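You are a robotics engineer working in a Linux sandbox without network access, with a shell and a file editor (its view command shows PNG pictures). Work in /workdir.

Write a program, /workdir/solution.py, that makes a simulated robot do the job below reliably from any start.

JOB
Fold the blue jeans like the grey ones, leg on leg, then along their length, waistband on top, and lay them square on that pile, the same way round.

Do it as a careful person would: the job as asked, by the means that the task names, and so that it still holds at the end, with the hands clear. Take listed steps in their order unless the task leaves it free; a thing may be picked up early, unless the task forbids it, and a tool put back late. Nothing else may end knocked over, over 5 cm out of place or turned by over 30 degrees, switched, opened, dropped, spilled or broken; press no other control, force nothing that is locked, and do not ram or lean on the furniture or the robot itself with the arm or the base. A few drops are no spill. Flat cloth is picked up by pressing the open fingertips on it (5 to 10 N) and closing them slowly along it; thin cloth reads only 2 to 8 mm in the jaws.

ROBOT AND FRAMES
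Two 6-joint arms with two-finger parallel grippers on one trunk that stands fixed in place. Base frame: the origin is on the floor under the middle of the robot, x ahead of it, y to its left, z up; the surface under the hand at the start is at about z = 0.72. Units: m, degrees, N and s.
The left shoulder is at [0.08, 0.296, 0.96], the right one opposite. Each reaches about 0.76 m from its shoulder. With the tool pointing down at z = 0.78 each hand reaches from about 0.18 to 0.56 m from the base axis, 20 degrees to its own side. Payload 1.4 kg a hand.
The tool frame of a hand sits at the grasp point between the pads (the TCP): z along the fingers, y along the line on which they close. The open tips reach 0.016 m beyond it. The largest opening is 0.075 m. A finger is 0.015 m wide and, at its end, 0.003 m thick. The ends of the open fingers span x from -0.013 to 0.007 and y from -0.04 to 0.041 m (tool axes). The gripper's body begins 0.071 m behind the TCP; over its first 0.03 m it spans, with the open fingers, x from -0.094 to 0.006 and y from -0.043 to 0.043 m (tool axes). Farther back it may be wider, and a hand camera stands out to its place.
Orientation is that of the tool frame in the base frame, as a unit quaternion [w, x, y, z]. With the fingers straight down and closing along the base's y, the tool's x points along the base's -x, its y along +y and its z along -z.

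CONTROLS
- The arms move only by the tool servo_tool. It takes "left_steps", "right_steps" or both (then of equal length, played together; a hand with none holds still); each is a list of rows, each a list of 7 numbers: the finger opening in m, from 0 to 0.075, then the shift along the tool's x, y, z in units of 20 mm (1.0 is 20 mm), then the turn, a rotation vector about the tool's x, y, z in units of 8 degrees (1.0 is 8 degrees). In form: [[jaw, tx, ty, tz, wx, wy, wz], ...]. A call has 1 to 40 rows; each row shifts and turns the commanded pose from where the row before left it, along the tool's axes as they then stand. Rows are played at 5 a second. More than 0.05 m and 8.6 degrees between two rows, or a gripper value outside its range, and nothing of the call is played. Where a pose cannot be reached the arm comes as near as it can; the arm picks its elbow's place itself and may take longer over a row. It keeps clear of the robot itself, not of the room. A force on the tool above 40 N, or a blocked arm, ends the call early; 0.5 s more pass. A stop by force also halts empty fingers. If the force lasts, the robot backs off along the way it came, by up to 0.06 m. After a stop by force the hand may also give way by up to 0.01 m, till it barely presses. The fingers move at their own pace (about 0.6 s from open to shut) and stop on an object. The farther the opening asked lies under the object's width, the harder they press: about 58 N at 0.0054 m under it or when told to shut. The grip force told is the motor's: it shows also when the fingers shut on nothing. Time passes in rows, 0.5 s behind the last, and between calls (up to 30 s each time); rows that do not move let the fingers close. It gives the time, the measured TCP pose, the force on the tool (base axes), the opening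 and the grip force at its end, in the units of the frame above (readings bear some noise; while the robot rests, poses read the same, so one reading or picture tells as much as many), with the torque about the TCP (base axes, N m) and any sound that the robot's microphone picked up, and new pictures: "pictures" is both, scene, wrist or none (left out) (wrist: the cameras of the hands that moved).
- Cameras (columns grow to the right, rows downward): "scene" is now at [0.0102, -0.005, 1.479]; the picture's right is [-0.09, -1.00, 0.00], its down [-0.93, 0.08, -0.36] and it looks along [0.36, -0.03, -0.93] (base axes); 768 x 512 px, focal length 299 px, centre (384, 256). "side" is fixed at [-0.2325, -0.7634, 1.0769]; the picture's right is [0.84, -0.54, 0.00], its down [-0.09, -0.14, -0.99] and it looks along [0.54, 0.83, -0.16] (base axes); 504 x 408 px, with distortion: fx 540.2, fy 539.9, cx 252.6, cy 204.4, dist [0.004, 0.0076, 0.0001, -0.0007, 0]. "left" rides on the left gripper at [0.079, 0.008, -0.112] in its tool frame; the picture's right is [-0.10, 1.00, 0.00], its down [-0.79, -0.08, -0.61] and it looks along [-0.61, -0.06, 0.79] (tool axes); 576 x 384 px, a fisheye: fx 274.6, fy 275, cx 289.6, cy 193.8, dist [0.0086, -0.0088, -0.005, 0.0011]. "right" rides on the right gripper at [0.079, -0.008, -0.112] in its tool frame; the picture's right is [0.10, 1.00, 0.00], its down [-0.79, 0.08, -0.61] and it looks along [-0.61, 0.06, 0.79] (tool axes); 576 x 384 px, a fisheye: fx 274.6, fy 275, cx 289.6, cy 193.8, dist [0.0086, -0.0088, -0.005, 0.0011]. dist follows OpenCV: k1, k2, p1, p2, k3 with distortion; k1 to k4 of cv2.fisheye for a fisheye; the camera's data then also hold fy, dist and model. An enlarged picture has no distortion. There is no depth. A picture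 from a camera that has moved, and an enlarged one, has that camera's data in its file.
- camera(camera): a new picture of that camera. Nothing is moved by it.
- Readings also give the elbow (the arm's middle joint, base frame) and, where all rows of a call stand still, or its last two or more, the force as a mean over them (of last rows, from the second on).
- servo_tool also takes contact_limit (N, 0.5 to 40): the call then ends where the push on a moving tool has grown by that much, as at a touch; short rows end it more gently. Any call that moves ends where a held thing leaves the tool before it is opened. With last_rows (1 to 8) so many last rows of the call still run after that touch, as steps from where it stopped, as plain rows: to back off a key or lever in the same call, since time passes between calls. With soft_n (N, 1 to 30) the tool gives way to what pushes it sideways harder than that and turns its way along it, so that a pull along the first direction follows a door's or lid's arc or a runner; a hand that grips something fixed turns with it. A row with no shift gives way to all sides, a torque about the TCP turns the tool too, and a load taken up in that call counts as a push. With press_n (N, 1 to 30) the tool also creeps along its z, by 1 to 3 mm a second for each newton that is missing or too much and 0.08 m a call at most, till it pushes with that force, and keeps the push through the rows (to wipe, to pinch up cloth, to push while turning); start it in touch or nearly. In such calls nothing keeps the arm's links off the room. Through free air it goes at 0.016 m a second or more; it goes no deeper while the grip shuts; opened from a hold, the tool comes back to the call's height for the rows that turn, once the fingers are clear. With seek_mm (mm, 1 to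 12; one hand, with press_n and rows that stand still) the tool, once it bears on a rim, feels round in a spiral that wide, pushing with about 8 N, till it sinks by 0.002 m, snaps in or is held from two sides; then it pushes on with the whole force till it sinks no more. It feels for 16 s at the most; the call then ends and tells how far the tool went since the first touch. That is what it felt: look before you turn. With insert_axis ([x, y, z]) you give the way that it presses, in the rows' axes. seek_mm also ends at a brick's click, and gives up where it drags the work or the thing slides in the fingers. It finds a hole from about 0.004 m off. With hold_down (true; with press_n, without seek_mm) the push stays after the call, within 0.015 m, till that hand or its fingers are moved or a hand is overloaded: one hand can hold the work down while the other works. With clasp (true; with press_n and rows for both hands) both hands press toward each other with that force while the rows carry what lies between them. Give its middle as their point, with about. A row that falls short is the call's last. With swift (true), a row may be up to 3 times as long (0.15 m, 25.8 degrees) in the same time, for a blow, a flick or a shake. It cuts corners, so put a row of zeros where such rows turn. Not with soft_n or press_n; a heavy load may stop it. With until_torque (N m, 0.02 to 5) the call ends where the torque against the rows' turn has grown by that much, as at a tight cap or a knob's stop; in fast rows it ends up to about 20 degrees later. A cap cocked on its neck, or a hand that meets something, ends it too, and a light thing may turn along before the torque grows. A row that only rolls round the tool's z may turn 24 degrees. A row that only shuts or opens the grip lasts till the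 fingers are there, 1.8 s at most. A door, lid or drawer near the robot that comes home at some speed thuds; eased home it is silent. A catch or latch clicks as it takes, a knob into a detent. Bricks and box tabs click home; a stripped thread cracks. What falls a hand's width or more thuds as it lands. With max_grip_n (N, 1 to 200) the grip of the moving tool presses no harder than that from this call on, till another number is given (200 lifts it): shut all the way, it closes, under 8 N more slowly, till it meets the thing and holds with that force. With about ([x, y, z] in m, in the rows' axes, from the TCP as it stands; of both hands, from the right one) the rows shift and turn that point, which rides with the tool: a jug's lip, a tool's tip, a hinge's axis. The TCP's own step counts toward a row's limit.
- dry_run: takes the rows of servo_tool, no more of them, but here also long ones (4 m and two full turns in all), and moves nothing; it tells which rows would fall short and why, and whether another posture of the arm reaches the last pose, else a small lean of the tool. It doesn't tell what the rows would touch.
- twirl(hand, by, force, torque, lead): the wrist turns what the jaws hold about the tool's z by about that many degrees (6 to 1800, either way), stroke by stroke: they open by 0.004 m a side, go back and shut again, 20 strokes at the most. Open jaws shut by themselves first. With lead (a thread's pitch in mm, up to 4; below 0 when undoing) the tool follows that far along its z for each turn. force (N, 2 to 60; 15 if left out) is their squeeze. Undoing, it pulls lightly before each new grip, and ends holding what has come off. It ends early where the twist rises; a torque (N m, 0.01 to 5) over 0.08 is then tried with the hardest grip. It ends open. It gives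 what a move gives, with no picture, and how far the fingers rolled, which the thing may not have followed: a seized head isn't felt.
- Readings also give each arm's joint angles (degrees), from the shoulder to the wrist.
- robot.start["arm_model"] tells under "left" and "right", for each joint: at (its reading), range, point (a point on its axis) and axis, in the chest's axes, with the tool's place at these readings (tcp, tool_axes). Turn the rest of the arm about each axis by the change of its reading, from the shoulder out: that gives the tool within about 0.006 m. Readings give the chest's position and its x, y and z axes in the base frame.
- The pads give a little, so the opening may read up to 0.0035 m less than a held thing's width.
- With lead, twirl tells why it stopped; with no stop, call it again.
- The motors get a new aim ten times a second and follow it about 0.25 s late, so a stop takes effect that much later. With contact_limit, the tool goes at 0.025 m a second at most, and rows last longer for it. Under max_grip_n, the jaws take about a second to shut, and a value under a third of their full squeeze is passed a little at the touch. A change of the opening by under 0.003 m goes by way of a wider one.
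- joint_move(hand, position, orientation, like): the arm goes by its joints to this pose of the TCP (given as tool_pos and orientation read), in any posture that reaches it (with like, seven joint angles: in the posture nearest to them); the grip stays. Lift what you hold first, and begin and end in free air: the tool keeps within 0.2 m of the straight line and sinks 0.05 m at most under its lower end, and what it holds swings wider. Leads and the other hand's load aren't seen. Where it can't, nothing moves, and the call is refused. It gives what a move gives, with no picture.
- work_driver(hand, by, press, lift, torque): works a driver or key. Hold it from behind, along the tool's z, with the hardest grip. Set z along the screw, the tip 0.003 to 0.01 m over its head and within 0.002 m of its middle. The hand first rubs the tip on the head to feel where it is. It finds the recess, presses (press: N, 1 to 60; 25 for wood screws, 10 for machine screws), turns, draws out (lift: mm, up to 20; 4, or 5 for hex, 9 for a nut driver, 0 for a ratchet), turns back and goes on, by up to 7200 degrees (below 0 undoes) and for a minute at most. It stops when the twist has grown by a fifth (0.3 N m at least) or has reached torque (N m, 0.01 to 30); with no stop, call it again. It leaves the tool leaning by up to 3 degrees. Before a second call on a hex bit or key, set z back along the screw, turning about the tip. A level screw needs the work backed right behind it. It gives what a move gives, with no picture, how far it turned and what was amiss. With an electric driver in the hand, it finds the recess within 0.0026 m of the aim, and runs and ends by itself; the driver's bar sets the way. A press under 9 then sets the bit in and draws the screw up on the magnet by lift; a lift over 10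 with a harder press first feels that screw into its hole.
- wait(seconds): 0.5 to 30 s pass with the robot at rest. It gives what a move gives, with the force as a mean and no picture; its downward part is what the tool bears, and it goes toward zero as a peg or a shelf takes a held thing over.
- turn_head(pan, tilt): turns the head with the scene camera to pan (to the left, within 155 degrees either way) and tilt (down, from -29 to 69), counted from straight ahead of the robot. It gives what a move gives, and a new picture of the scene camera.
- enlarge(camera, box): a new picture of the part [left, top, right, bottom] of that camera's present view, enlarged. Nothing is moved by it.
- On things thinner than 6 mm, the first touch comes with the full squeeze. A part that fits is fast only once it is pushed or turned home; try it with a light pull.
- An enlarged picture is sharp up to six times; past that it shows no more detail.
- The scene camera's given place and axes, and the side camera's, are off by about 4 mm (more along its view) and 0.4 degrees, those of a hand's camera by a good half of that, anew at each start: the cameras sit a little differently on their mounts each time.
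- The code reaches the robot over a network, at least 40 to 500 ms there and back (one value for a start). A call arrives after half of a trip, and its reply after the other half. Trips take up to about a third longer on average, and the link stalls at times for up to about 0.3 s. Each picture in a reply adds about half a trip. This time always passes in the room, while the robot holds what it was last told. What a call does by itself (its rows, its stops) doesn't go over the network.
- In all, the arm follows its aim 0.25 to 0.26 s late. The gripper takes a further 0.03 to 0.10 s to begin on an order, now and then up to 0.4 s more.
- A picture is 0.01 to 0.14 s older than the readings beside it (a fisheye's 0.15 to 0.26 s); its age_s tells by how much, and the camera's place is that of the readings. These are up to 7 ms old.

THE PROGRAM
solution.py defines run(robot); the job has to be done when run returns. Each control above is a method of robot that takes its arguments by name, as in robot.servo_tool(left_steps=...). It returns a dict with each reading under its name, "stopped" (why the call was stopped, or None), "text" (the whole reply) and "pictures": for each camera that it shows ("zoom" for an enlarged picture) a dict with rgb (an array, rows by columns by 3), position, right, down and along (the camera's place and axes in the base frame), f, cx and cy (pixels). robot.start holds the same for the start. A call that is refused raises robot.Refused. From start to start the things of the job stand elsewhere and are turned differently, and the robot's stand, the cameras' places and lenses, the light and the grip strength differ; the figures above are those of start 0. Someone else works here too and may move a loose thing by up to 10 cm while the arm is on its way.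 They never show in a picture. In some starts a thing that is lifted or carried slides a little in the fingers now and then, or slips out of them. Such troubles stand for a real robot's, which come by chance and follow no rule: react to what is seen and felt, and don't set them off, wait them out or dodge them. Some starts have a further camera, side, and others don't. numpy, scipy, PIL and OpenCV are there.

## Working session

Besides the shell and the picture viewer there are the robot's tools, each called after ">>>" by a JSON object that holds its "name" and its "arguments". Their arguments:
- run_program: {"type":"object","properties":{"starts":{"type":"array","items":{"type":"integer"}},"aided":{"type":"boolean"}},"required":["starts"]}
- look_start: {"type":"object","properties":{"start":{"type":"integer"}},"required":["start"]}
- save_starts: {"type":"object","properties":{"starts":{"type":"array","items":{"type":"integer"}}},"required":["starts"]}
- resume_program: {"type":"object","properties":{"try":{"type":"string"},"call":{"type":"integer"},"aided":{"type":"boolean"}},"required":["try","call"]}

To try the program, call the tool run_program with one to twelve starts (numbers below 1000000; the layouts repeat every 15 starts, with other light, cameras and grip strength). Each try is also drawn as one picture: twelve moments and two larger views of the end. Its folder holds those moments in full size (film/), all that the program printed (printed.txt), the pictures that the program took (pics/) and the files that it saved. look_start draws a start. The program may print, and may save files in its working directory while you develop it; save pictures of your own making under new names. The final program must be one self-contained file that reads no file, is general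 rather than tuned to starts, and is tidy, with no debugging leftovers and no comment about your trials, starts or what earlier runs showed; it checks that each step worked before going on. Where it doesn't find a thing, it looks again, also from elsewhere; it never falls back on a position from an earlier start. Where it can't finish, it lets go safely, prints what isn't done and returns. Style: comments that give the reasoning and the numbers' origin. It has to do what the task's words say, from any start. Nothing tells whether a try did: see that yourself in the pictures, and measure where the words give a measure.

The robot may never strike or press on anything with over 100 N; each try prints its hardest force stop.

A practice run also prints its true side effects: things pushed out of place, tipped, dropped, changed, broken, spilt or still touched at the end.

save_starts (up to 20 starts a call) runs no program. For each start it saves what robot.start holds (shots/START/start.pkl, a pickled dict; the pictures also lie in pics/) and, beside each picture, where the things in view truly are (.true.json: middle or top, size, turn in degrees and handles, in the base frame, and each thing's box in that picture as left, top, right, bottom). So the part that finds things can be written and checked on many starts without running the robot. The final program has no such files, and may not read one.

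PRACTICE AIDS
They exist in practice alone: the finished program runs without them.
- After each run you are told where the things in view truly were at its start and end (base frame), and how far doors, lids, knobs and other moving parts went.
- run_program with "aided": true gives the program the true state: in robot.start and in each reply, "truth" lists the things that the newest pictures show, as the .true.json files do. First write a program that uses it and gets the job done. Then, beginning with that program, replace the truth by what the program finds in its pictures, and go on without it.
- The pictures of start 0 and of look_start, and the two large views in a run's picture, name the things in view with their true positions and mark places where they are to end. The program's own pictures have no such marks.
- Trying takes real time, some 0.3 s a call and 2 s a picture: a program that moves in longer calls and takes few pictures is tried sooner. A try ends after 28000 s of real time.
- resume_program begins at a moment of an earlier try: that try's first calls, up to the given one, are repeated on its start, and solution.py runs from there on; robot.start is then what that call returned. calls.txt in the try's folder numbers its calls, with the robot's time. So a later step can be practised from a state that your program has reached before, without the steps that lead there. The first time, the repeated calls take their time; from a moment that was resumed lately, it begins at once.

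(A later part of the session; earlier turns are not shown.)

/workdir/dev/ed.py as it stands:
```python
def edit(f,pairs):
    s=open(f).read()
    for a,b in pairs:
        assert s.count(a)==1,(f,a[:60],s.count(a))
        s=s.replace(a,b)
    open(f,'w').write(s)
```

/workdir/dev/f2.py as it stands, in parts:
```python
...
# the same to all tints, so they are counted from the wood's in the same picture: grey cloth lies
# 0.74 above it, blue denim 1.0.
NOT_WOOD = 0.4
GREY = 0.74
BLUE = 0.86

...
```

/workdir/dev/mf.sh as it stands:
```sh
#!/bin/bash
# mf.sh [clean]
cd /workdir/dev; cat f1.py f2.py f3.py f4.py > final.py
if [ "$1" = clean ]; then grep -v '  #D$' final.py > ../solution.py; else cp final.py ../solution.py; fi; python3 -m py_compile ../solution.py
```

```bash
sed -n 420,860p /workdir/solution.py
```

```text
    return (labels == i + 1 for i in np.argsort(-np.bincount(labels.ravel(), minlength=count)[1:]))


def largest(mask, radius):
    return next(patches(mask, radius), np.zeros_like(mask))


def area_of(mask):
    return mask.sum() * CELL ** 2


class View:
    """A scene picture mapped at the height z, and the blue jeans in it."""

    def __init__(self, picture, z=TABLE + 0.008):
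        self.picture = picture
        self.tint = tint_at(picture, GRID + up(z))
        self.wood = wood_among(self.tint)
        self.denim = median(self.tint[largest(self.tint > self.wood + BLUE, 0.006)])
        share = (self.tint - self.wood) / (self.denim - self.wood)  # cameras differ in saturation too
        cloth = share > 0.5  # a blurred edge lies where the tint is halfway between those of its two sides
        # Plain denim without specks, joined up over the orange stitching, which is up to 3 cm wide.
        core = morphed(morphed(share > BLUE, cv2.MORPH_OPEN, 0.002), cv2.MORPH_CLOSE, 0.016)
        self.blue = largest(grown(largest(core & cloth, 0.006), 0.008) & cloth, 0.002)

    def jeans(self):
        """This view if it holds the whole of the jeans, which even folded cover over 0.02 m2."""
        cut_off = np.isnan(self.tint[grown(self.blue, 0.01)]).any()
        return self if area_of(self.blue) > 0.02 and not cut_off else None


def search(rig, finder, what):
    """What finder makes of a view; if that is nothing, the head looks from its other angles."""
    for gaze in GAZES:
        found = finder(View(rig.picture(gaze)))
        if found:
            return found
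    raise Stuck(what + " can't be found")


def look(rig, hands=HANDS):
    rig.park(hands)
    return search(rig, View.jeans, "the blue jeans")


class Outline:
    """The jeans' outline in their own axes: s along them, from the waist; t across, away from the robot."""

    def __init__(self, mask, head):
        if not mask.any():
            raise Again("the jeans are hidden")
        self.mask, self.head, self.area = mask, head, area_of(mask)
        self.S, self.T = heading(head), heading(head + 90)
        self.s, self.t = GRID[mask] @ self.S, GRID[mask] @ self.T
        self.start, self.end = np.percentile(self.s, [0.15, 99.85])  # without stray cells
        self.length = self.end - self.start

    def at(self, s, t, z=0.0):
        return s * self.S + t * self.T + up(TABLE + z)

    def across(self, s, half=0.005):
        """The near and the far edge at s."""
        away = np.abs(self.s - s)
        return np.percentile(self.t[away < away.min() + half], [0.5, 99.5])

    def along(self, t):
        """The two ends at t."""
        away = np.abs(self.t - t)
        return np.percentile(self.s[away < away.min() + 0.008], [0.2, 99.8])

    def edges(self, first, last):
        """Places s between two shares of the length, and the near and the far edge at each."""
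        places = self.start + self.length * np.linspace(first, last, 18)
        return (places, *np.transpose([self.across(s) for s in places]))

    def aligned(self, first, last, far_share=0.0):
        """The outline with s along that part of its near edge; with far_share 0.5, along its middle."""
        outline = self
        for _ in range(2):
            places, near, far = outline.edges(first, last)
            slope = np.polyfit(places, near + far_share * (far - near), 1)[0]
            outline = Outline(self.mask, outline.head + np.degrees(slope))
        return outline


def spread_outline(mask):
    """Jeans that lie spread out are symmetric about their long axis; s runs to the robot's right."""
    longest = np.linalg.eigh(np.cov(GRID[mask][:, :2].T))[1][:, 1]
    return Outline(mask, bearing(-longest * np.sign(longest[1]))).aligned(0.04, 0.96, 0.5)


def legs_outline(mask, head):
    """Below the hips, which take up the first third, the outer seam is straight."""
    return Outline(mask, head).aligned(0.45, 0.95)


def edge_error(picture, point, way):
    """By how much the cloth's edge lies beyond a point, going the way out; 5 cm either way at most."""
    steps, sideways = np.arange(-0.05, 0.05, 0.0005), np.linspace(-0.006, 0.006, 9)
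    tint = tint_at(picture, point + steps[:, None, None] * way + sideways[:, None] * np.cross(up(1), way))
    tint -= wood_among(tints(picture))
    wood, denim = (np.mean(kind, axis=1) > 0.5 for kind in (tint < NOT_WOOD, tint > GREY))  # a finger is neither
    if not wood.any():
        return steps[np.isfinite(tint[:, 0])].max(initial=0)  # it lies at least as far out as the picture goes
    wrong = np.cumsum(wood) - np.cumsum(denim)
    return steps[wrong == wrong.min()][-1]  # the cut that sorts the fewest wrongly


def stitching(picture, origin, along, across, depth):
    """For each mm of depth from origin, going across: how plainly a stitched line runs along there.

    The thread is orange, so its tint lies below that of the denim within 15 mm. A line has to run
    over most of 7 cm, at a slant of up to 20 degrees; it counts as seen from STITCHED up.
    """
    run, steps = np.arange(-0.035, 0.035, 0.001), np.arange(-0.02, depth + 0.02, 0.001)
    points = origin + run[:, None, None] * along + steps[:, None] * across
    tint = np.nan_to_num(tint_at(picture, points) - wood_among(tints(picture)))
    ground = cv2.medianBlur(np.clip(tint * 100, 0, 255).astype(np.uint8), 15) / 100
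    thread = np.clip(ground - tint, 0, 0.2) * (ground > GREY)
    lines = [np.median([np.roll(row, -round(1000 * d * slant)) for row, d in zip(thread, run)], axis=0)
             for slant in np.arange(-0.35, 0.36, 0.025)]
    return np.max(lines, axis=0)[20:-20]


STITCHED = 0.033  # about half of what a line shows in an enlarged picture; plain denim shows none


def outer_seam(picture, jeans, s, depth):
    """A point on the near edge at s from the waist, and how far inside it the top leg's seam lies."""
    run = np.linspace(-0.035, 0.025, 7)
    slope, near = np.polyfit(run, [jeans.across(jeans.start + s + d)[0] for d in run], 1)
    edge = jeans.at(jeans.start + s, near, 0.012)
    lines = stitching(picture, edge, jeans.S + slope * jeans.T, jeans.T, depth)
    return edge, 0.001 * lines.argmax() * (lines.max() > STITCHED)


def turned_corner(picture, jeans):
    """The same for the waist's corner, if it is turned back: its band's lines then slant by about 35 degrees.

    They are sought from 7 cm inside, past the outer seams, and the band's edge lies 2 cm behind them.
    """
    for s in (0.06, 0.045):
        near, far = jeans.across(jeans.start + s)
        origin = jeans.at(jeans.start + s, near + 0.07, 0.012)
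        lines = stitching(picture, origin, heading(jeans.head + 35), jeans.T, max(far - near - 0.07, 0.01))
        if lines.max() > STITCHED:
            behind = min(near + 0.09 + 0.001 * lines.argmax(), far - 0.025)  # with room for a finger
            near = jeans.across(jeans.start + 0.07)[0]
            return jeans.at(jeans.start + 0.07, near), behind - near
    return None


def waistband_seen(picture, end, head):
    """Whether a waistband lies on top at this end of a bundle.

    Its stitched lines are 14 mm apart. Two will do, for the third may droop out of sight over the end.
    """
    scores = []
    for side in (-0.03, 0, 0.03):
        origin = end + heading(head + 90) * side + heading(head) * 0.05
        lines = stitching(picture, origin, heading(head + 90), -heading(head), 0.16)
        loose = cv2.dilate(lines[None], np.ones((1, 7)))[0]  # creases and slopes change the spacing
        scores.append(np.minimum(lines[14:], loose[:-14]).max())
    return max(scores) > STITCHED


class Pile:
    """The grey pile: its top's middle, its length, and the heading toward its waistband."""

    HEIGHT = 0.054  # two pairs in thirds, of twelve layers each

    def __init__(self, picture, mask, tint):
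        # The mask holds the pile's sides too. A cell of the top has its foot within the mask as well.
        camera = np.asarray(picture["position"])
        feet = camera + (GRID - camera) * (TABLE + self.HEIGHT - camera[2]) / (TABLE - camera[2])
        cells = ((feet - GRID[0, 0]) / CELL).astype(np.float32)
        top = mask & (cv2.remap(mask.astype(np.uint8), cells[..., 1], cells[..., 0], cv2.INTER_NEAREST) > 0)
        self.mask, self.points, self.tint = mask, GRID[top], np.median(tint[top])
        centre, sides, angle = cv2.minAreaRect(self.points[:, :2].astype(np.float32))
        head = (angle + 90 * (sides[0] < sides[1]) + 90) % 180 - 90
        # That test cuts off the rounded ends: 6 mm of the far one, 16 mm of the one that faces the camera.
        centre = vec(*centre, 0)
        self.centre, self.length = centre - 0.005 * heading(head), max(sides) + 0.022
        # The waistband's orange stitching makes its end, the last 4 cm, the less blue one.
        along, across = (GRID - centre) @ heading(head), (GRID - centre) @ heading(head + 90)
        bands = [(np.abs(sign * along - max(sides) / 2 + 0.022) < 0.016) & (np.abs(across) < 0.04) for sign in (1, -1)]
        ahead, behind = (np.percentile(tint[band], 25) for band in bands)
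        self.head = head if ahead < behind else head - 180

    @classmethod
    def find(cls, view):
        """A grey patch of about a quarter of the jeans' area, with wood along most of its rim."""
        points = GRID + up(TABLE + cls.HEIGHT)
        tint, green = tint_at(view.picture, points), tint_at(view.picture, points, (-1, 2, -1))
        wood = tint < view.wood + NOT_WOOD - 0.1
        grey = (tint > view.wood + NOT_WOOD) & (green < median(green[wood]) + 0.12)  # not the green desk
        best, best_share = None, 0.5
        for mask in patches(grey, 0.008):
            if area_of(mask) < 0.025:
                break
            rim = grown(mask, 0.014) & ~grown(mask, 0.004)
            fits = area_of(mask) < 0.09 and np.median(tint[mask]) < view.wood + BLUE
            if fits and wood[rim].mean() > best_share and not np.isnan(tint[rim]).any():
                best, best_share = mask, wood[rim].mean()
        return None if best is None else cls(view.picture, best, tint)

    def follow(self, picture):
        """Whether the pile has been moved, which shows as wood where it stood; if so, follow it.

        The arm and its load hide much of the pile, so its old outline is fitted to the wood alone:
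        as little as possible inside it, as much as possible along its rim.
        """
        view = View(picture, TABLE + self.HEIGHT)
        wood = view.tint < view.wood + NOT_WOOD - 0.1
        bared = wood[~grown(~self.mask, 0.008)].mean()
        if bared < 0.005:
            return False
        half, sway = round(0.22 / CELL), round(0.12 / CELL)  # it may have gone 10 cm either way
        row, column = (self.centre - GRID[0, 0])[:2] / CELL
        pattern = np.float32(grown(self.mask, 0.014)) - 4 * np.float32(self.mask)
        pattern = cv2.getRectSubPix(pattern, (2 * half + 1,) * 2, (column, row))
        around = cv2.getRectSubPix(np.float32(wood), (2 * (half + sway) + 1,) * 2, (column, row))
        fits = []
        for turn in range(-30, 31, 2):
            matrix = cv2.getRotationMatrix2D((half, half), turn, 1)
            scores = cv2.matchTemplate(around, cv2.warpAffine(pattern, matrix, pattern.shape), cv2.TM_CCORR)
            fits.append((scores.max(), turn, *np.unravel_index(scores.argmax(), scores.shape)))
        _, turn, i, j = max(fits)
        matrix = cv2.getRotationMatrix2D((column, row), turn, 1) + [[0, 0, j - sway], [0, 0, i - sway]]
        self.mask = cv2.warpAffine(np.uint8(self.mask), matrix, self.mask.shape[::-1]) > 0
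        self.centre, self.head = self.centre + vec(i - sway, j - sway, 0) * CELL, self.head + turn
        return True

    def misfit(self, picture, length, width):
        """How far the middle of a bundle of this size lies off the pile's, and by what it is turned.

        Only its left edge and its near end are measured: the arm may hide the rest.
        """
        height = self.HEIGHT + 0.014  # half-way up the bundle
        view = View(picture, TABLE + height)
        blue = largest(view.blue & (view.tint > (self.tint + view.denim) / 2), 0.004)
        if area_of(blue) < length * width / 5:
            raise Again("the jeans are not to be seen on the pile")
        bundle = Outline(blue, self.head)
        run = np.linspace(0.035, 0.16, 11)  # past the rounded corner and short of the hand
        slope, left = np.polyfit(run - length / 2, [bundle.across(bundle.start + d, 0.003)[1] for d in run], 1)
        t = left - slope * length / 2 - 0.02
        near = bundle.along(t)[0]
        middle = near + slope * (width / 2 - 0.02) + length / 2
        # Wood and the pile's end have at most 70 % of denim's blue light, the white arm has more than
        # denim. If it lies right behind that end, it hides the true one, which may well be in place.
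        light = tint_at(picture, GRID + up(TABLE + height), (0, 0, 1))
        behind = np.linalg.norm(GRID - level(bundle.at(near - 0.01, t)), axis=-1) < 0.004
        if median(light[behind]) > median(light[blue]) - 0.15:
            middle = min(middle, self.centre @ bundle.S)
        return level(bundle.at(middle, left - width / 2)) - self.centre, np.degrees(np.arctan(slope))


# ---------------------------------------------------------------------------------------- gripping

class Grip:
    """One hand's plan to pick up cloth at an edge.

    The inner fingertip is set down at hold, the outer one an opening further along the way out.
    edges lists (point, way out, tolerance) for the cloth's edges that the hand is set by.
    axes(tip, rolled) gives the tool's axes at a place, with rolled applied to them.
    Unrolled, both fingers close along the cloth and pinch up a pleat. Rolled, it is a scoop: the
    outer finger slides over the table, under all layers, while the inner one comes down on them.
    A good grip's width lies between least and most; moves shift the place after each bad one.
    """

    def __init__(self, hold, way, opening, axes, edges, least, moves, most=JAW, roll=0, force=6, squeeze=6, bulge=0):
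        self.hold, self.way, self.opening, self.axes, self.edges = hold, way, opening, axes, edges
        self.least, self.most, self.moves, self.roll, self.bulge = least, most, moves, roll, bulge
        self.force, self.squeeze = force, squeeze  # pushes on the cloth, before and while closing
        self.shift = np.zeros(3)  # what the hand's camera has added to the planned place
        self.offset = np.zeros(3)  # where the arm's readings put a point, less the scene camera's place
        self.trim, self.misses = 0.0, 0
        self.set, self.held = None, None  # the axes it was set down with; its pose once shut

    def centre(self, shut=0.0):
        """The planned point between the fingertips when they have closed by this share."""
        half = self.opening / 2 * (1 - shut if self.roll else 1)
        return self.hold + half * (self.way * np.cos(np.radians(self.roll)) + up(np.sin(np.radians(self.roll))))

    def rolled(self, axes, degrees):
        return turned(axes, np.cross(up(1), self.way), degrees)

    def correct(self, reply, h, tip, axes, first):
        """Correct the roll by the torque; return the shift that the hand's picture asks for, or None."""
        drift = tip - self.centre()
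        # A leaning finger touches with its heel, 7 mm from its middle, and the edge beside it bulges.
        touch = drift if self.roll else drift + 0.007 * axes[:, 0] + up(self.bulge)
        errors = [edge_error(reply["pictures"][h], point + touch, way) for point, way, _ in self.edges]
        if self.misses and not self.roll:
            errors[0] = min(errors[0], 0)  # a missed pleat has pushed the edge out; don't follow it
        fix = sum(error * way for error, (_, way, _) in zip(errors, self.edges))
        self.offset = level(drift + fix)
        # A finger on the table reads 2 to 4 mm under the planned height. If it reads above it, the
        # hand is truly lower than it reads and bears too hard to slide: come down again less far.
        high = (drift - self.shift)[2] if self.roll else 0
        fix = fix + up(min(high + 0.003, 0.006) * (high > 0))
        # The wrist is up to 6 degrees off its reading. A pleat needs both fingers to bear alike (no
        # torque), a scoop the outer one (0.1 N m). One finger alone gives about 0.2 N m.
        torque = np.dot(reply[h + "_ft_torque"], np.cross(self.way, up(1)))
        trim = 12 * (max(0, 0.1 - torque) if self.roll else -torque)
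        self.trim = np.clip(self.trim + trim, -7, 7)
        self.set = self.rolled(self.set, trim / 2)
        placed = all(abs(error) < tolerance for error, (_, _, tolerance) in zip(errors, self.edges))
        return None if placed and not (first and (abs(trim) > 1.5 or high > 0)) else fix

    def after_miss(self, width):
        """Try a little elsewhere, and harder if too little was caught; ask less from the third miss on."""
        move = self.moves[self.misses]
        self.misses += 1
        self.hold = self.hold + move
        self.edges = [(point + move - way * (move @ way), way, tolerance) for point, way, tolerance in self.edges]
        if width < self.least:
            self.force = min(self.force + 1, 6.5)  # friction adds up to 3 N: within the task's 10 N
            self.squeeze = self.squeeze if self.roll else self.force
        if self.misses >= 3:
            self.least, self.most = max(0.002, 0.7 * self.least), self.most + 0.001


def set_down(rig, grips):
    """Press the open fingers on the cloth, and move them till the hands' cameras show them in place.

    Camera and fingers are rigid together, so this takes out the errors of the arm's readings and of
    the scene camera, and follows cloth that has been moved a little since it was seen.
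    """
    for attempt in range(4):
        places = {h: grip.centre() + grip.shift for h, grip in grips.items()}
        for h, grip in grips.items():
            grip.set = grip.axes(places[h], lambda axes: grip.rolled(axes, grip.roll + grip.trim))
            rig.hand[h].jaw = grip.opening
        rig.go({h: [(places[h] + up(0.04), grips[h].set)] for h in grips}, step=0.014 if attempt else 0.035)
        heights, shares = (0.025, 0.014, 0.006, 0, 0, 0, 0), vec(0, 0, 0, 0, 0.6, 1, 1)
        paths = {h: [(places[h] + up(z), grips[h].set) for z in heights] for h in grips}
        if not rig.play(paths, pushes={h: shares * grips[h].force for h in grips}, pictures="wrist"):
            if attempt == 3:
                raise Again("the fingers can't be set down")
            for grip in grips.values():
                grip.shift += up(0.003)
            continue
        fixes = {h: grip.correct(rig.reply, h, *rig.hand[h].read(rig.reply), not attempt) for h, grip in grips.items()}
        grips = {h: grip for h, grip in grips.items() if fixes[h] is not None}
        if not grips or attempt == 3:
            return
        for h, grip in grips.items():  # most of the way, since the edge gives a little under the finger
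            grip.shift += 0.8 * fixes[h] * min(1, 0.03 / (np.linalg.norm(fixes[h]) + 1e-6))
            if np.linalg.norm(grip.shift) > 0.055:  # more than arm and camera can be off together
                raise Again("the cloth is not where it was seen")


def shut_and_lift(rig, grips):
    """Close at 3 cm a second and lift by 2 cm. A 0.3 mm tremble keeps the joints from sticking."""
    count = int(np.ceil(max(grip.opening for grip in grips.values()) / 0.006))
    shares = np.r_[np.arange(1, count + 1) / count, 1, 1]
    paths = {h: [(grip.centre(share) + grip.shift + up(0.0003 * (k % 2)), grip.set) for k, share in enumerate(shares)]
             for h, grip in grips.items()}
    rig.play(paths, {h: grip.opening * (1 - shares) for h, grip in grips.items()},
             {h: [grip.squeeze] * len(shares) for h, grip in grips.items()})
    for h, grip in grips.items():
        grip.held = paths[h][-1][0]
    rig.go({h: [(grip.held + up(0.02), grip.set)] for h, grip in grips.items()}, step=0.008, rest=1)


def pick_up(rig, grips):
    """Take the cloth with each hand. The opening tells how many layers it has: about 1 mm each."""
    rig.unpark(grips)
    while True:
        set_down(rig, grips)
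        shut_and_lift(rig, grips)
        grips = {h: grip for h, grip in grips.items() if not grip.least <= rig.width(h) <= grip.most}
        if not grips:
            return
        for h, grip in grips.items():
            if grip.misses == len(grip.moves):
                raise Again("the fingers get no good grip on the cloth")
            grip.after_miss(rig.width(h))
        rig.open(grips)


def end_scoop(rig, h, jeans, t, sign, depth, opening, moves, flip=None, **options):
    """A scoop at t under the jeans' start (sign -1) or end (+1), that far in; moves as (deeper, along t)."""
    way, yaw = sign * jeans.S, jeans.head + 90
    edge = jeans.at(jeans.along(t)[int(sign > 0)], t, 0.003)

    def axes(tip, rolled):  # a lean along the edge keeps the fingers square to it
        return rig.arm[h].reach(tip, rolled(downward(yaw + (flip or 0))), yaw if flip is None else None)[0]

    return Grip(edge - depth * way, way, opening, axes, [(edge, way, 0.005)],
                moves=[side * jeans.T - deeper * way for deeper, side in moves], force=4, **options)


def release(rig, poses, ahead, opening, nudge):
    """Open, go on ahead by nudge, which rolls out the edge that the grip had turned back, and rise."""
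    count = max(1, int(np.ceil(nudge / 0.012)))
    steps = [(0.0005, 0), (0.001, 0), (0.0015, 0)]  # all but still while the fingers part
    steps += [(nudge * share, 0.003 * share) for share in np.arange(1, count + 1) / count]
    steps += [(nudge + 0.004, z) for z in (0.015, 0.04, 0.07)]
    jaws = [opening / 2] + [opening] * (len(steps) - 2) + [max(opening, 0.05)]
    rig.play({h: [(tip + ahead * on + up(z), axes) for on, z in steps] for h, (tip, axes) in poses.items()},
             {h: jaws for h in poses})


def attempt(step, rig, *args, hands=HANDS):
    """Do a step. If it goes wrong, let go; the look that follows decides what is left to do."""
    try:
        step(rig, *args)
        return True
    except Again as reason:
        print("Looking again:", reason)
        rig.let_go(hands)
        return False


# -------------------------------------------------------------------------------- step 1: leg on leg

def seam_pleat(rig, h, jeans):
    """A pleat on the far outer seam: the left hand's just below the waistband, the right's at the hem."""
    sign = -SIDE[h]  # along s, toward this hand's end
    t = jeans.across(jeans.start + 0.02 if h == "left" else jeans.end - 0.025)[1] - 0.025
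    end = jeans.along(t)[int(sign > 0)]
    yaw = jeans.head + 90
    if h == "left":  # 8 cm from the end both fingers are off the stiff waistband; the seam flares here
        s = end + 0.08
        yaw += np.degrees(np.arctan2(jeans.across(s + 0.02)[1] - jeans.across(s - 0.02)[1], 0.04))
        edge = jeans.at(s, jeans.across(s)[1], 0.003)
    else:  # 3.6 cm from the end the outer finger is 1 cm inside the hem
        s = end - 0.036
        edge = jeans.at(s, jeans.across(s - 0.01)[1], 0.003)
    out, way, opening = heading(yaw), heading(yaw - 90 * sign), 0.05

    def axes(tip, rolled):  # leaning out, for the far seam lies beyond an upright hand's reach
        return rolled(rig.arm[h].reach(tip, leaned(downward(yaw), 20, yaw), yaw, 24)[0])

    # One finger's width inside the seam, a pleat takes the leg's front and back, over 2.8 mm. Less
    # is its front alone, or the seam slipping off: then go further in and away from the end.
    moves = [-a * out - b * way for a, b in ((0.003, 0.006), (0.003, 0.006), (-0.004, -0.008), (0.006, 0.006))]
    edges = [(edge, out, 0.004), (jeans.at(end, t, 0.003), sign * jeans.S, 0.008)]
```

```bash
sed -n 860,1340p /workdir/solution.py
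```

```text
    edges = [(edge, out, 0.004), (jeans.at(end, t, 0.003), sign * jeans.S, 0.008)]
    return Grip(edge - 0.016 * out - way * opening / 2, way, opening, axes, edges, 0.0028, moves,
                bulge=0.006 if h == "left" else 0.003)


def fold_legs(rig, jeans):
    """Take the far leg's outer seam and carry it over the jeans' middle line onto the near one."""
    middle = np.median(np.mean(jeans.edges(0.04, 0.96)[1:], axis=0))
    grips = {h: seam_pleat(rig, h, jeans) for h in HANDS}
    # Where each hand holds: along s, less the half of its pleat that the seam between them loses,
    # and from the middle line, to 1 cm inside the seam.
    place = {h: grip.edges[0][0] @ jeans.S + SIDE[h] * grip.opening / 2 for h, grip in grips.items()}
    span = {h: grip.edges[0][0] @ jeans.T - middle - 0.01 for h, grip in grips.items()}
    pick_up(rig, grips)

    def spot(h, t, z, outward=0.0):
        return jeans.at(place[h] - SIDE[h] * outward, middle + t, z) + grips[h].offset

    # How far past the middle line each hand lands, with room left before the platform to draw the leg
    # taut. The seam ends ahead of the fingers by what they hold and by the cloth that rises to them.
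    # Pinching may have dragged the jeans: their near edge, where the arms leave it in view, tells how far.
    now, draw, land = Outline(View(rig.picture()).blue, jeans.head), 0.018, {}
    for h, ahead, in_view in (("left", 0.05, vec(0.07, 0.1, 0.13)), ("right", 0.038, vec(0.5, 0.56, 0.62))):
        dragged = np.median([now.across(s)[0] - jeans.across(s)[0] for s in jeans.start + in_view])
        land[h] = min(span[h] - ahead - np.clip(dragged, -0.03, 0.05), spot(h, 0, 0)[0] - draw - NEAREST)

    def axes(h, tip, share):
        """On the way, each hand turns 45 degrees and leans inward, which twists the seam over with it.

        Till the platform is near it also leans further out, so that the seam hangs ahead of it.
        """
        start = grips[h].set
        lean = np.degrees(np.arcsin(start[0, 2]))
        final = leaned(downward(jeans.head + 90 - 45 * SIDE[h]), 20, -90 * SIDE[h])
        between = blend(leaned(start, -lean, 0), final, min(1, 1.3 * share))
        room = np.clip((tip[0] - 0.27) / 0.0025, 0, 45)
        return rig.arm[h].reach(tip, leaned(between, min(room, lean + 30 * share), 0), 0)[0]

    # The waist is one piece with the near half, so the left hand keeps to a slightly slack circle
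    # about the middle line. The leg is free below the crotch: the right hand goes lower and 4 cm
    # inward, which keeps the leg from being pulled off the table between the two hands.
    # The arc lists the left hand's angle on its circle, and the right's share of its span and its height.
    ways = {"left": [(spot("left", span["left"] - 0.02, 0.045, 0.01), grips["left"].set)],
            "right": [(spot("right", span["right"] - 0.022, 0.06, -0.04), grips["right"].set)]}
    arc = ((45, 0.61, 0.098), (70, 0.31, 0.115), (92, 0, 0.106),
           (110, -0.35, 0.089), (130, -0.65, 0.064), (152, -0.9, 0.038))
    for share, (angle, part, z) in zip(np.arange(1, 7) / 6, arc):
        radius = (span["left"] - 0.012) * (1 - share) + land["left"] * share
        across, height, _ = radius * heading(angle)
        tips = {"left": spot("left", across, 0.003 + 0.95 * height, 0.005),
                "right": spot("right", part * (span if part > 0 else land)["right"], z, -0.04)}
        for h in HANDS:
            ways[h].append((tips[h], axes(h, tips[h], share)))
    final = {h: axes(h, spot(h, -land[h] - draw, 0.01), 1) for h in HANDS}
    for h, outward in (("left", 0.005), ("right", -0.04)):
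        ways[h].append((spot(h, -land[h], 0.02, outward), final[h]))
    try:
        rig.carry({h: way[:2] for h, way in ways.items()}, step=0.025, rest=1)
        rig.carry({h: way[2:] for h, way in ways.items()}, step=0.025, rest=1)
    except Again:
        # Short of the top of the arc a dropped end falls back, so lay the other one back beside it.
        back = [h for h in HANDS if rig.holds(h) and rig.tip(h) @ jeans.T > middle - 0.04]
        for h in back:
            passed = [pose for pose in ways[h][::-1] if (pose[0] - rig.tip(h)) @ jeans.T > 0]
            rig.go({h: passed + [(grips[h].held + up(0.005), grips[h].set)]}, step=0.025)
        if back or not any(map(rig.holds, HANDS)):
            raise
    # Low over the near leg: stretch the seam between the hands, draw the leg taut, and set it down.
    for t, z, outward in ((0, 0.02, 0.013), (draw, 0.02, 0.013), (draw, 0.012, 0)):
        poses = {h: (spot(h, -land[h] - t, z, outward), final[h]) for h in HANDS}
        rig.go({h: [poses[h]] for h in HANDS}, step=0.008, rest=int(outward > 0))
    release(rig, poses, -jeans.T, 0.04, 0)


class Legs:
    """A close look at the jeans leg on leg.

    Each method lists the places with one kind of flaw: for the hand on that side, a point on the near
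    edge and the shift from there to the top leg's outer seam.
    """

    # Places from the waist, and how far in the seam is sought there: to 2 cm short of the other seams.
    HIP, THIGH, CALF = (0.16, 0.125), (0.27, 0.14), (0.54, 0.11)

    def __init__(self, rig, view, spread):
        self.outline, self.picture = legs_outline(view.blue, spread.head), rig.enlarge(view)
        self.hip, self.thigh, self.calf = (outer_seam(self.picture, self.outline, *place)
                                           for place in (self.HIP, self.THIGH, self.CALF))
        # A calf that merely lies short sticks out as far on the other side. The rest is turned back.
        one_leg = area_of(np.abs(spread.s - spread.start - self.CALF[0]) < 0.02) / 0.04 / 2
        sticks_out = np.ptp(self.outline.across(self.outline.start + self.CALF[0])) - one_leg
        self.calf_turned = self.calf[1] - max(sticks_out, 0) > 0.025

    def shifts(self, **found):
        return {h: (seam[0], seam[1] * self.outline.T) for h, seam in found.items() if seam}

    def turned_back(self):
        """Up to 6 cm the hip has merely landed short. At the thigh the inseam may pass for the seam."""
        widest = self.thigh if self.thigh[1] > 0.06 else self.hip
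        return self.shifts(left=turned_corner(self.picture, self.outline) or (self.hip[1] > 0.06 and widest),
                           right=self.calf_turned and self.calf)

    def short(self):
        """Over 2.5 cm short, where the stitches of a leg in place lie up to 1 cm inside the edge."""
        thigh = outer_seam(self.picture, self.outline, self.THIGH[0], 0.08)
        return self.shifts(left=thigh[1] > 0.025 and thigh,
                           right=self.calf[1] > 0.025 and not self.calf_turned and self.calf)

    def pinched(self):
        """What the fingers held has not turned over with the leg.

        It lies back by twice the grip's depth and bend: 6.5 cm below the band, 9 cm across the hem's corner.
        """
        jeans = self.outline
        pleat = jeans.at(jeans.start + 0.08, jeans.across(jeans.start + 0.08)[0])
        corner = jeans.at(jeans.end - 0.01, jeans.across(jeans.end - 0.02)[0] + min(self.calf[1], 0.02))
        return {"left": (pleat, 0.065 * jeans.T), "right": (corner, 0.09 * heading(jeans.head + 125))}


def stroke_out(rig, edges):
    """Set nearly shut fingers just behind a turned-back edge and open them toward it.

    Rolled by 12 degrees, one finger pins the leg with 3 N while the other sweeps up and turns the
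    edge over. An edge wider than the opening is pushed on from there, with the pin lifted.
    """
    roll, count, paths, jaws = 12, 6, {}, {}
    for h, (edge, inward) in edges.items():
        way, stroke = heading(bearing(-inward)), np.linalg.norm(inward) + 0.014  # a finger's width more
        slant = way * np.cos(np.radians(roll)) + up(np.sin(np.radians(roll)))
        start = level(edge - way * stroke) + up(TABLE + 0.005)
        azimuth = rig.arm[h].azimuth(start)
        yaw = azimuth + (bearing(way) - azimuth) % 180 - 90  # of two that would do, the easier for the wrist
        axes = rig.arm[h].reach(start + way * 0.04, leaned(downward(yaw), roll, bearing(way)), -90 * SIDE[h])[0]
        widest, further = min(JAW, stroke + 0.005), max(0, stroke - JAW - 0.012)
        jaws[h] = [0.005] * 4 + list(np.linspace(0.005, widest, count + 1)) + [widest] * 5
        heights = [0.025, 0.012, 0.004] + [0] * (count + 3) + [0.006, 0.008, 0.025, 0.045]
        shares = [0] * (count + 6) + [0.3, 0.8, 1, 1]
        paths[h] = [(start + slant * jaw / 2 + way * further * share + up(z), axes)
                    for jaw, z, share in zip(jaws[h], heights, shares)]
        rig.hand[h].jaw = 0.005
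    rig.unpark(edges)
    rig.go({h: [(path[0][0] + up(0.02), path[0][1])] for h, path in paths.items()})
    rig.play(paths, jaws, {h: [0, 0, 0, 1.5] + [3] * (count + 2) + [0] * 4 for h in edges})


def draw_out(rig, edges):
    """Pinch the top leg just inside its seam and draw it to the near edge, which pulls out its tucks.

    A 3 cm pleat takes one or two layers, 2 to 6 mm, and leaves the lower leg lying.
    """
    yaw = bearing(sum(inward for _, inward in edges.values()))
    out, along, upright = -heading(yaw), heading(yaw - 90), downward(yaw)
    opening, grips, ways = 0.03, {}, {}
    for h, (edge, inward) in edges.items():
        edge = level(edge) + up(TABLE + 0.003)
        hold = edge + inward - out * 0.016 - along * opening / 2 + up(0.002)
        grips[h] = Grip(hold, along, opening, lambda tip, rolled, arm=rig.arm[h]: rolled(arm.reach(tip, upright)[0]),
                        [(edge, out, 0.008)], 0.0015, [-0.003 * out] * 2, most=0.0065)
    pick_up(rig, grips)
    for h, grip in grips.items():  # the first centimetre only takes up the slack
        distance = min(np.linalg.norm(edges[h][1]) + 0.01, grip.held[0] - NEAREST)
        ways[h] = [rig.arm[h].pose(grip.held + out * distance * share + up(z), upright)
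                   for share, z in ((0.5, 0.025), (1, 0.02), (1, 0.008))]
    rig.carry(ways, step=0.012, rest=1)
    release(rig, {h: way[-1] for h, way in ways.items()}, out, 0.03, 0)


def leg_on_leg(rig):
    """Returns the outline of the jeans with one leg on the other."""
    spread = jeans = spread_outline(look(rig).blue)
    waist, hems = (np.ptp(spread.across(s)) for s in (spread.start + 0.03, spread.end - 0.03))
    if waist > hems:  # spread legs stand wider than the waist
        raise Stuck("the jeans don't lie with their waist to the left")
    for _ in range(TRIES):
        attempt(fold_legs, rig, jeans)
        view = look(rig)
        if area_of(view.blue) < 0.85 * spread.area:
            break
        jeans = spread_outline(view.blue)
    legs = Legs(rig, view, spread)
    if legs.outline.area > 0.65 * spread.area or legs.outline.length < 0.9 * spread.length:  # ideally 0.5 and 1
        raise Stuck("the legs don't lie on each other")
    for flaws, remedy, rounds in ((Legs.turned_back, stroke_out, TRIES), (Legs.short, draw_out, 2),
                                  (Legs.pinched, stroke_out, 1)):
        for _ in range(rounds):  # what these rounds leave ends up inside the bundle
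            edges = flaws(legs)
            if not edges:
                break
            attempt(remedy, rig, edges)
            legs = Legs(rig, look(rig), spread)
    return legs.outline


# ------------------------------------------------------------------------ step 2: along their length

# Shares of the radius along and up: a half circle, 12 % low, so that the cloth stays slack. The
# heavy waist comes down taut instead: its fold rolls on only while the cloth is in the air.
RISE = ((0.1, 0.3), (0.4, 0.65), (0.8, 0.88))
ARCH = {"right": RISE + ((1.2, 0.85), (1.55, 0.62), (1.8, 0.35), (2.0, 0.0)),
        "left": RISE + ((1.2, 0.9), (1.55, 0.78), (1.8, 0.55), (1.95, 0.27), (2.0, 0.0))}
ROLL_OUT = 0.055  # let go, the waistband ends this far ahead of the fingers: the grip's depth and its bend


def swing(rig, h, start, goal, yaw):
    """Poses that fold an end over. The fingers lead by 15 degrees going up and trail coming down."""
    radius, ahead = np.linalg.norm(level(goal - start)) / 2, bearing(goal - start)
    way = []
    for along, height in ARCH[h]:
        tip = start + (goal - start) * along / 2 + up(height * radius)
        toward = ahead if h == "left" and along > 1 else None  # stretching across, it leans square to the fold
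        way.append(rig.arm[h].pose(tip, leaned(downward(yaw), 15 * (1 - along), ahead), toward, 50))
    return way


def fold_hems(rig, legs, shorten):
    """Scoop up both hems, four layers and over 3 mm, and fold them in to shorten the jeans so much.

    The top hem may lie 2 cm short, and the pleat has creased its near half: grip deep, past the middle.
    """
    depth = 0.045
    grip = end_scoop(rig, "right", legs, legs.across(legs.end - 0.03).mean() + 0.015, 1,
                     depth=depth, opening=0.065, moves=((0, 0.012), (0, -0.03), (0.005, 0.015), (0, -0.025)),
                     least=0.003, roll=12, squeeze=2.5)
    pick_up(rig, {"right": grip})
    # The grip travels twice its distance from the fold, whose bend takes up 18 mm more.
    goal = grip.held - legs.S * 2 * (shorten - depth + 0.018) + up(0.012)
    way = swing(rig, "right", grip.held, goal, legs.head + 90)
    rig.carry({"right": way}, step=0.025, rest=1)
    release(rig, {"right": way[-1]}, -legs.S, 0.03, 0.03)


def fold_waist(rig, legs, goal):
    """Carry the waistband, which the left hand holds, over to the goal short of the hems' fold.

    The next grip needs the band within 3 cm of the fold. Arm and scene camera may differ by 2 cm and
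    the jeans may slide, so the hand's camera measures the gap from the fingers to the fold. If it is
    too wide, lift the waist and bring it down further on: pushing would only drag the whole bundle.
    """
    start = rig.hand["left"].aim[0] - up(0.02)
    way = swing(rig, "left", start, goal, legs.head + 90)
    for tries_left in reversed(range(TRIES)):
        way[-1] = rig.arm["left"].pose(goal, leaned(downward(legs.head + 90), -5, legs.head), legs.head, 50)
        rig.carry({"left": way}, step=0.025, rest=2, pictures="wrist")
        band_end = level(rig.tip("left") + legs.S * ROLL_OUT) + up(TABLE + 0.01)
        short = edge_error(rig.reply["pictures"]["left"], band_end, legs.S)
        if short < 0.027 or not tries_left:
            break
        rig.carry({"left": way[-2:-6:-1]}, step=0.025)
        goal = goal + legs.S * (short - 0.01)
        way = swing(rig, "left", start, goal, legs.head + 90)[len(RISE) + 1:]
    release(rig, {"left": way[-1]}, legs.S, 0.04, 0.02)


def wrist_plan(rig, end, head, pile):
    """For a bundle with this end and heading: (degrees missing, half turn or none) for the right wrist.

    The wrist has to take the bundle's end and to turn it to the pile's heading within its range.
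    """
    arm, plans = rig.arm["right"], []
    for flip in (0, 180):
        scoop = turned(downward(head + 90 + flip), heading(head + 90), 20)
        taking = arm.reach(end - heading(head) * 0.04 + up(0.01), scoop, most=24)[1]
        hanging = pile.centre - heading(pile.head) * pile.length / 2 + up(TABLE + pile.length)
        laying = arm.reach(hanging, downward(pile.head + 90 + flip), pile.head, elbow=Arm.ELBOW)[1]
        plans.append((max(taking, laying), flip))
    return min(plans)


def near_line(legs):
    return np.median(legs.edges(0.55, 0.95)[1])


def fold_length(rig, jeans, pile):
    """Fold the hems in till the jeans are twice as long as the pile, then the waist over them.

    The left hand holds the waistband throughout, so it can draw the jeans along the table: away
    from the pile, and to where both hands reach what they have to.
    """
    # Rolled steeply and pressing lightly, the outer finger gets under the stiff band. Its four layers
    # are 4 to 8.5 mm; more means that it is crumpled in the jaws. Further tries stay near its middle:
    # held near the edge where its two halves join, their free corners flop over.
    grip = end_scoop(rig, "left", jeans, jeans.across(jeans.start + 0.025).mean() + 0.005, -1,
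                     depth=0.05, opening=0.07, moves=((0, -0.012), (0, 0.018), (0.005, -0.024), (0, 0.012)),
                     least=0.004, most=0.0085, roll=22, squeeze=2)
    pick_up(rig, {"left": grip})
    t = grip.hold @ jeans.T
    inside = t - near_line(jeans) - 0.005  # the band is to land as far from the near edge as it lies now
    legs, pulled = jeans, 0.035  # the hand goes that far before the hems follow: slack, and soft joints

    def pull(distance):
        """Draw the jeans waist first. Long pulls veer out, along the arm's reach."""
        nonlocal legs, pulled
        pulled += distance
        tip = grip.held - jeans.S * pulled + jeans.T * 0.14 * distance * (distance > 0.1) + up(0.02)
        rig.carry({"left": [rig.arm["left"].pose(tip, grip.set, jeans.head + 180, 50)]}, step=0.02, rest=1)
        legs = legs_outline(look(rig, ["right"]).blue, legs.head)

    def landing():
        """Where the band's grip comes down for the band to end at the hems' fold."""
        near = near_line(legs)
        return legs.at(legs.along(near + 0.09)[1] - ROLL_OUT, near + inside, 0.025)

    # The rolled right hand needs 8 cm between the hems and the pile, over the depth of its body.
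    for _ in range(TRIES):
        hem = legs.at(legs.end, legs.across(legs.end - 0.03).mean())
        beside, beyond = (pile.points - hem) @ legs.T, (pile.points - hem) @ legs.S
        room = beyond[(beside > -0.03) & (beside < 0.11)].min(initial=1)
        if room > 0.08:
            break
        pull(0.1 - room)
    wanted = legs.end - jeans.length + 2 * pile.length + 0.005  # where the hems' fold is to lie
    for tries in range(TRIES + 1):
        if legs.end - wanted < 0.09:  # under twice the grip's depth there is nothing to fold
            break
        if tries == TRIES:
            raise Stuck("the hems can't be folded in")
        attempt(fold_hems, rig, legs, legs.end - wanted, hands=["right"])
        legs = legs_outline(look(rig, ["right"]).blue, legs.head)

    # The shortest pull after which the left hand reaches the fold and the right wrist lacks 15
    # degrees at most, which the soft bundle forgives. Past 0.37 m the waist would leave its reach.
    plans = []
    for distance in np.arange(0, 0.37 - pulled, 0.025):
        fold = landing() + legs.S * (ROLL_OUT - distance)
        if not rig.arm["left"].reach(fold, downward(legs.head + 90), legs.head, 28, 50)[1]:
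            plans.append((max(wrist_plan(rig, fold - legs.T * 0.025 - up(0.025), legs.head, pile)[0], 15), distance))
            if plans[-1][0] == 15:
                break
    distance = min(plans, default=(0, 0.37 - pulled))[1]
    if distance > 0:
        pull(distance)

    fold_waist(rig, legs, landing())


def checked_bundle(rig, view, head, pile):
    """The outline of the folded jeans, if they are of the pile's size and have the waistband on top."""
    bundle = Outline(view.blue, head).aligned(0.15, 0.85)
    width = np.ptp(bundle.t)
    if abs(bundle.length - pile.length) > pile.length / 3 or width > pile.length:
        raise Stuck("the folded jeans are not of the pile's size")
    end = bundle.at(bundle.end, bundle.across(bundle.end - 0.05).mean(), Pile.HEIGHT / 2)
    if not waistband_seen(rig.enlarge(view), end, bundle.head):
        raise Stuck("the waistband is not to be seen on top of the folded jeans")
    return bundle


def in_thirds(rig, jeans, pile):
    """Returns the outline of the bundle; s runs toward its waistband."""
    for _ in range(TRIES):
        attempt(fold_length, rig, jeans, pile)
        view = look(rig)
        if Outline(view.blue, jeans.head).length < 1.5 * pile.length:
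            break
        jeans = legs_outline(view.blue, jeans.head)
    return checked_bundle(rig, view, jeans.head, pile)


# ----------------------------------------------------------------------------- step 3: onto the pile

def lay_on_pile(rig, bundle, pile):
    """Scoop the bundle at its waistband, let it hang, swing it over the pile and drape it there."""
    arm = rig.arm["right"]
    near, far = np.median(bundle.edges(0.15, 0.6)[1:], axis=1)
    t = (near + far) / 2 - 0.008  # under its weight's middle: the outer seams are the thicker side
    length = bundle.along(t)[1] - bundle.start
    flip = wrist_plan(rig, bundle.at(bundle.start + length, t), bundle.head, pile)[1]
    # Twelve layers read over 11 mm; less has left out the waistband or the hems' fold, so go deeper.
    grip = end_scoop(rig, "right", bundle, t, 1,
                     depth=0.06, opening=JAW, moves=((0.005, 0), (0, 0.012), (0, -0.024), (0, 0.012)),
                     flip=flip, least=0.011, roll=20, squeeze=2.5)
    pick_up(rig, {"right": grip})
    hang = grip.hold @ bundle.S - bundle.start
    aside = grip.hold @ bundle.T - (near + far) / 2

    def holding(tip, yaw, lean, toward=None):
        return arm.pose(tip, leaned(downward(yaw + flip), lean, yaw + 90), toward, elbow=Arm.ELBOW + 1)

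    def draping(centre, head):
        """From hanging over the pile's near end, up to its far end, as the cloth lays itself down.

        The bundle's foot is combed 2 cm along the pile first, so that it can't tuck under, and the
        grip ends 23 mm past its place, for the bend that stays between it and the pile.
        """
        last = centre + heading(head) * (hang - length / 2 + 0.023) + heading(head + 90) * aside
        steps = ((1.0, 1.15), (0.98, 0.93), (0.7, 0.85), (0.42, 0.62), (0.18, 0.33), (0, 0))
        return [holding(last - heading(head) * back * (hang + 0.02) + up(TABLE + Pile.HEIGHT + 0.012 + high * hang),
                        head + 90, 0, pile.head) for back, high in steps]

    def target():
        """Where to aim: a flipped hand twists the cloth 4 degrees to the left."""
        return pile.centre, pile.head - 4 * flip / 180

    def polar(tip, axes):
        azimuth = arm.azimuth(tip)
        return vec(np.linalg.norm(level(tip) - arm.foot), azimuth, tip[2], yaw_and_lean(axes, azimuth)[0])

    # Rise over the bundle, so that it peels off the table instead of being dragged.
    toward = bundle.head + 180 if flip else None
    way = [holding(grip.held - bundle.S * back * hang + up(z), bundle.head + 90, 15, toward)
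           for back, z in ((0.05, 0.04), (0.2, 0.55 * hang), (0.25, hang), (0.1, hang + 0.05))]
    rig.carry({"right": way}, step=0.022)
    # Swing about the arm's foot, drawn in to 0.36 m, where the hand can stand upright at this height.
    centre, head = target()
    down = draping(centre, head)
    first, last = polar(*way[-1]), polar(*down[0])
    way = []
    for share in np.arange(1, 6) / 6:
        radius, azimuth, z, yaw = first + (last - first) * share
        radius = min(radius, 0.36 + (first[0] - 0.36) * (1 - share) ** 3)
        tip = arm.foot + heading(azimuth) * radius + up(z + (last[2] - z) * share)
        way.append(holding(tip, yaw - flip, 15 * (1 - share)))
    rig.carry({"right": way + down[:1]}, step=0.022, rest=5, pictures="scene")  # a second for the swaying
    if pile.follow(rig.reply["pictures"]["scene"]):
        centre, head = target()
        down = draping(centre, head)
        rig.carry({"right": down[:1]}, step=0.015, rest=4)

    # Measure while still holding on. If it lies over 16 mm or 7 degrees off, lift it and lay it again,
    # making up for most of the error; far larger figures come from a hidden edge, not from the cloth.
    for tries_left in reversed(range(TRIES)):
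        rig.carry({"right": down[1:]}, step=0.02, rest=2, pictures="scene")
        off, skew = pile.misfit(rig.reply["pictures"]["scene"], length, far - near)
        distance = np.linalg.norm(off)
        if not tries_left or (distance < 0.016 and abs(skew) < 7) or distance > 0.07 or abs(skew) > 25:
            break
        centre, head = centre - 0.8 * off, head - 0.7 * skew
        rig.carry({"right": down[-2::-1]}, step=0.022)
        down = draping(centre, head)
        rig.carry({"right": down[:1]}, step=0.015, rest=4)

    # Open while going on: the outer finger slides out from under the band, the inner one smooths it.
    tip, axes = down[-1]
    steps = ((0.005, 0), (0.012, 0), (0.02, 0), (0.028, 0.002),
             (0.032, 0.01), (0.034, 0.035), (0.034, 0.07), (0.034, 0.1))
    rig.play({"right": [(tip + heading(head) * on + up(z), axes) for on, z in steps]},
             {"right": [min(JAW, 0.015 * (k + 1)) for k in range(len(steps))]})


def onto_pile(rig, bundle):
    """Lay the bundle on the pile as it stands now, and measure the result with the hands clear."""
    width = np.median(np.ptp(bundle.edges(0.15, 0.6)[1:], axis=0))
    for _ in range(TRIES):
        pile = search(rig, Pile.find, "the grey pile")
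        attempt(lay_on_pile, rig, bundle, pile)
        view = look(rig)
        if view.blue[pile.mask].mean() > 0.3:
            break
        bundle = checked_bundle(rig, view, bundle.head, pile)
    else:
        raise Stuck("the folded jeans can't be carried")
    off, skew = pile.misfit(view.picture, bundle.length, width)
    if np.linalg.norm(off) > 0.04 or abs(skew) > 15:
        raise Stuck("they lie %.0f mm and %.0f degrees off the pile" % (1000 * np.linalg.norm(off), abs(skew)))
    end = pile.centre + off + heading(pile.head + skew) * bundle.length / 2 + up(TABLE + Pile.HEIGHT + 0.025)
    if not waistband_seen(rig.enlarge(view), end, pile.head + skew):
        raise Stuck("their waistband is not to be seen on top, over the grey one")
    print("Done: the jeans lie on the pile, %.0f mm and %.0f degrees off it." % (1000 * np.linalg.norm(off), abs(skew)))


def run(robot):
    rig = Rig(robot)
    left_to_do = ["folding leg on leg", "folding along their length", "laying them square on the pile"]
    try:
        rig.park()
        search(rig, Pile.find, "the grey pile")  # no use folding without the pattern to fold to
        jeans = leg_on_leg(rig)
        left_to_do.pop(0)
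        bundle = in_thirds(rig, jeans, search(rig, Pile.find, "the grey pile"))
        left_to_do.pop(0)
        onto_pile(rig, bundle)
    except (Again, Stuck, robot.Refused) as reason:
        print("Not done: %s. Reason: %s." % (", ".join(left_to_do), reason))
        for hand in rig.hand.values():
            hand.restart(rig.reply)
        rig.let_go()
```

```bash
cd /workdir/dev; python3 - <<'E'
from ed import edit
edit('f2.py',[("""# 0.74 above it, blue denim 1.0.
NOT_WOOD = 0.4
GREY = 0.74
BLUE = 0.86""","""# 0.74 above it, blue denim 1.0. So the same figures serve as shares of the way from wood to denim.
NOT_WOOD = 0.4
GREY = 0.74
BLUE = 0.86  # halfway from grey to blue""")])
E
./mf.sh clean; awk 'length>120' ../solution.py; grep -n 'log(' ../solution.py; python3 -m pyflakes ../solution.py 2>&1 | head; grep -n '#D' ../solution.py; mkdir -p bak54; cp f?.py bak54/; cp ../solution.py bak54/clean54.py; df -h /workdir | tail -1
```

```text
363:# Colours are told by their tint, log(blue / red), which shading doesn't change. A colour cast adds
389:    return np.log(cv2.GaussianBlur(picture["rgb"].astype(np.float32), (0, 0), 0.7) + 3) @ np.float32(weights)
python3.13: No module named pyflakes
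/dev/vda        252G  2.7G   79G   4% /
```

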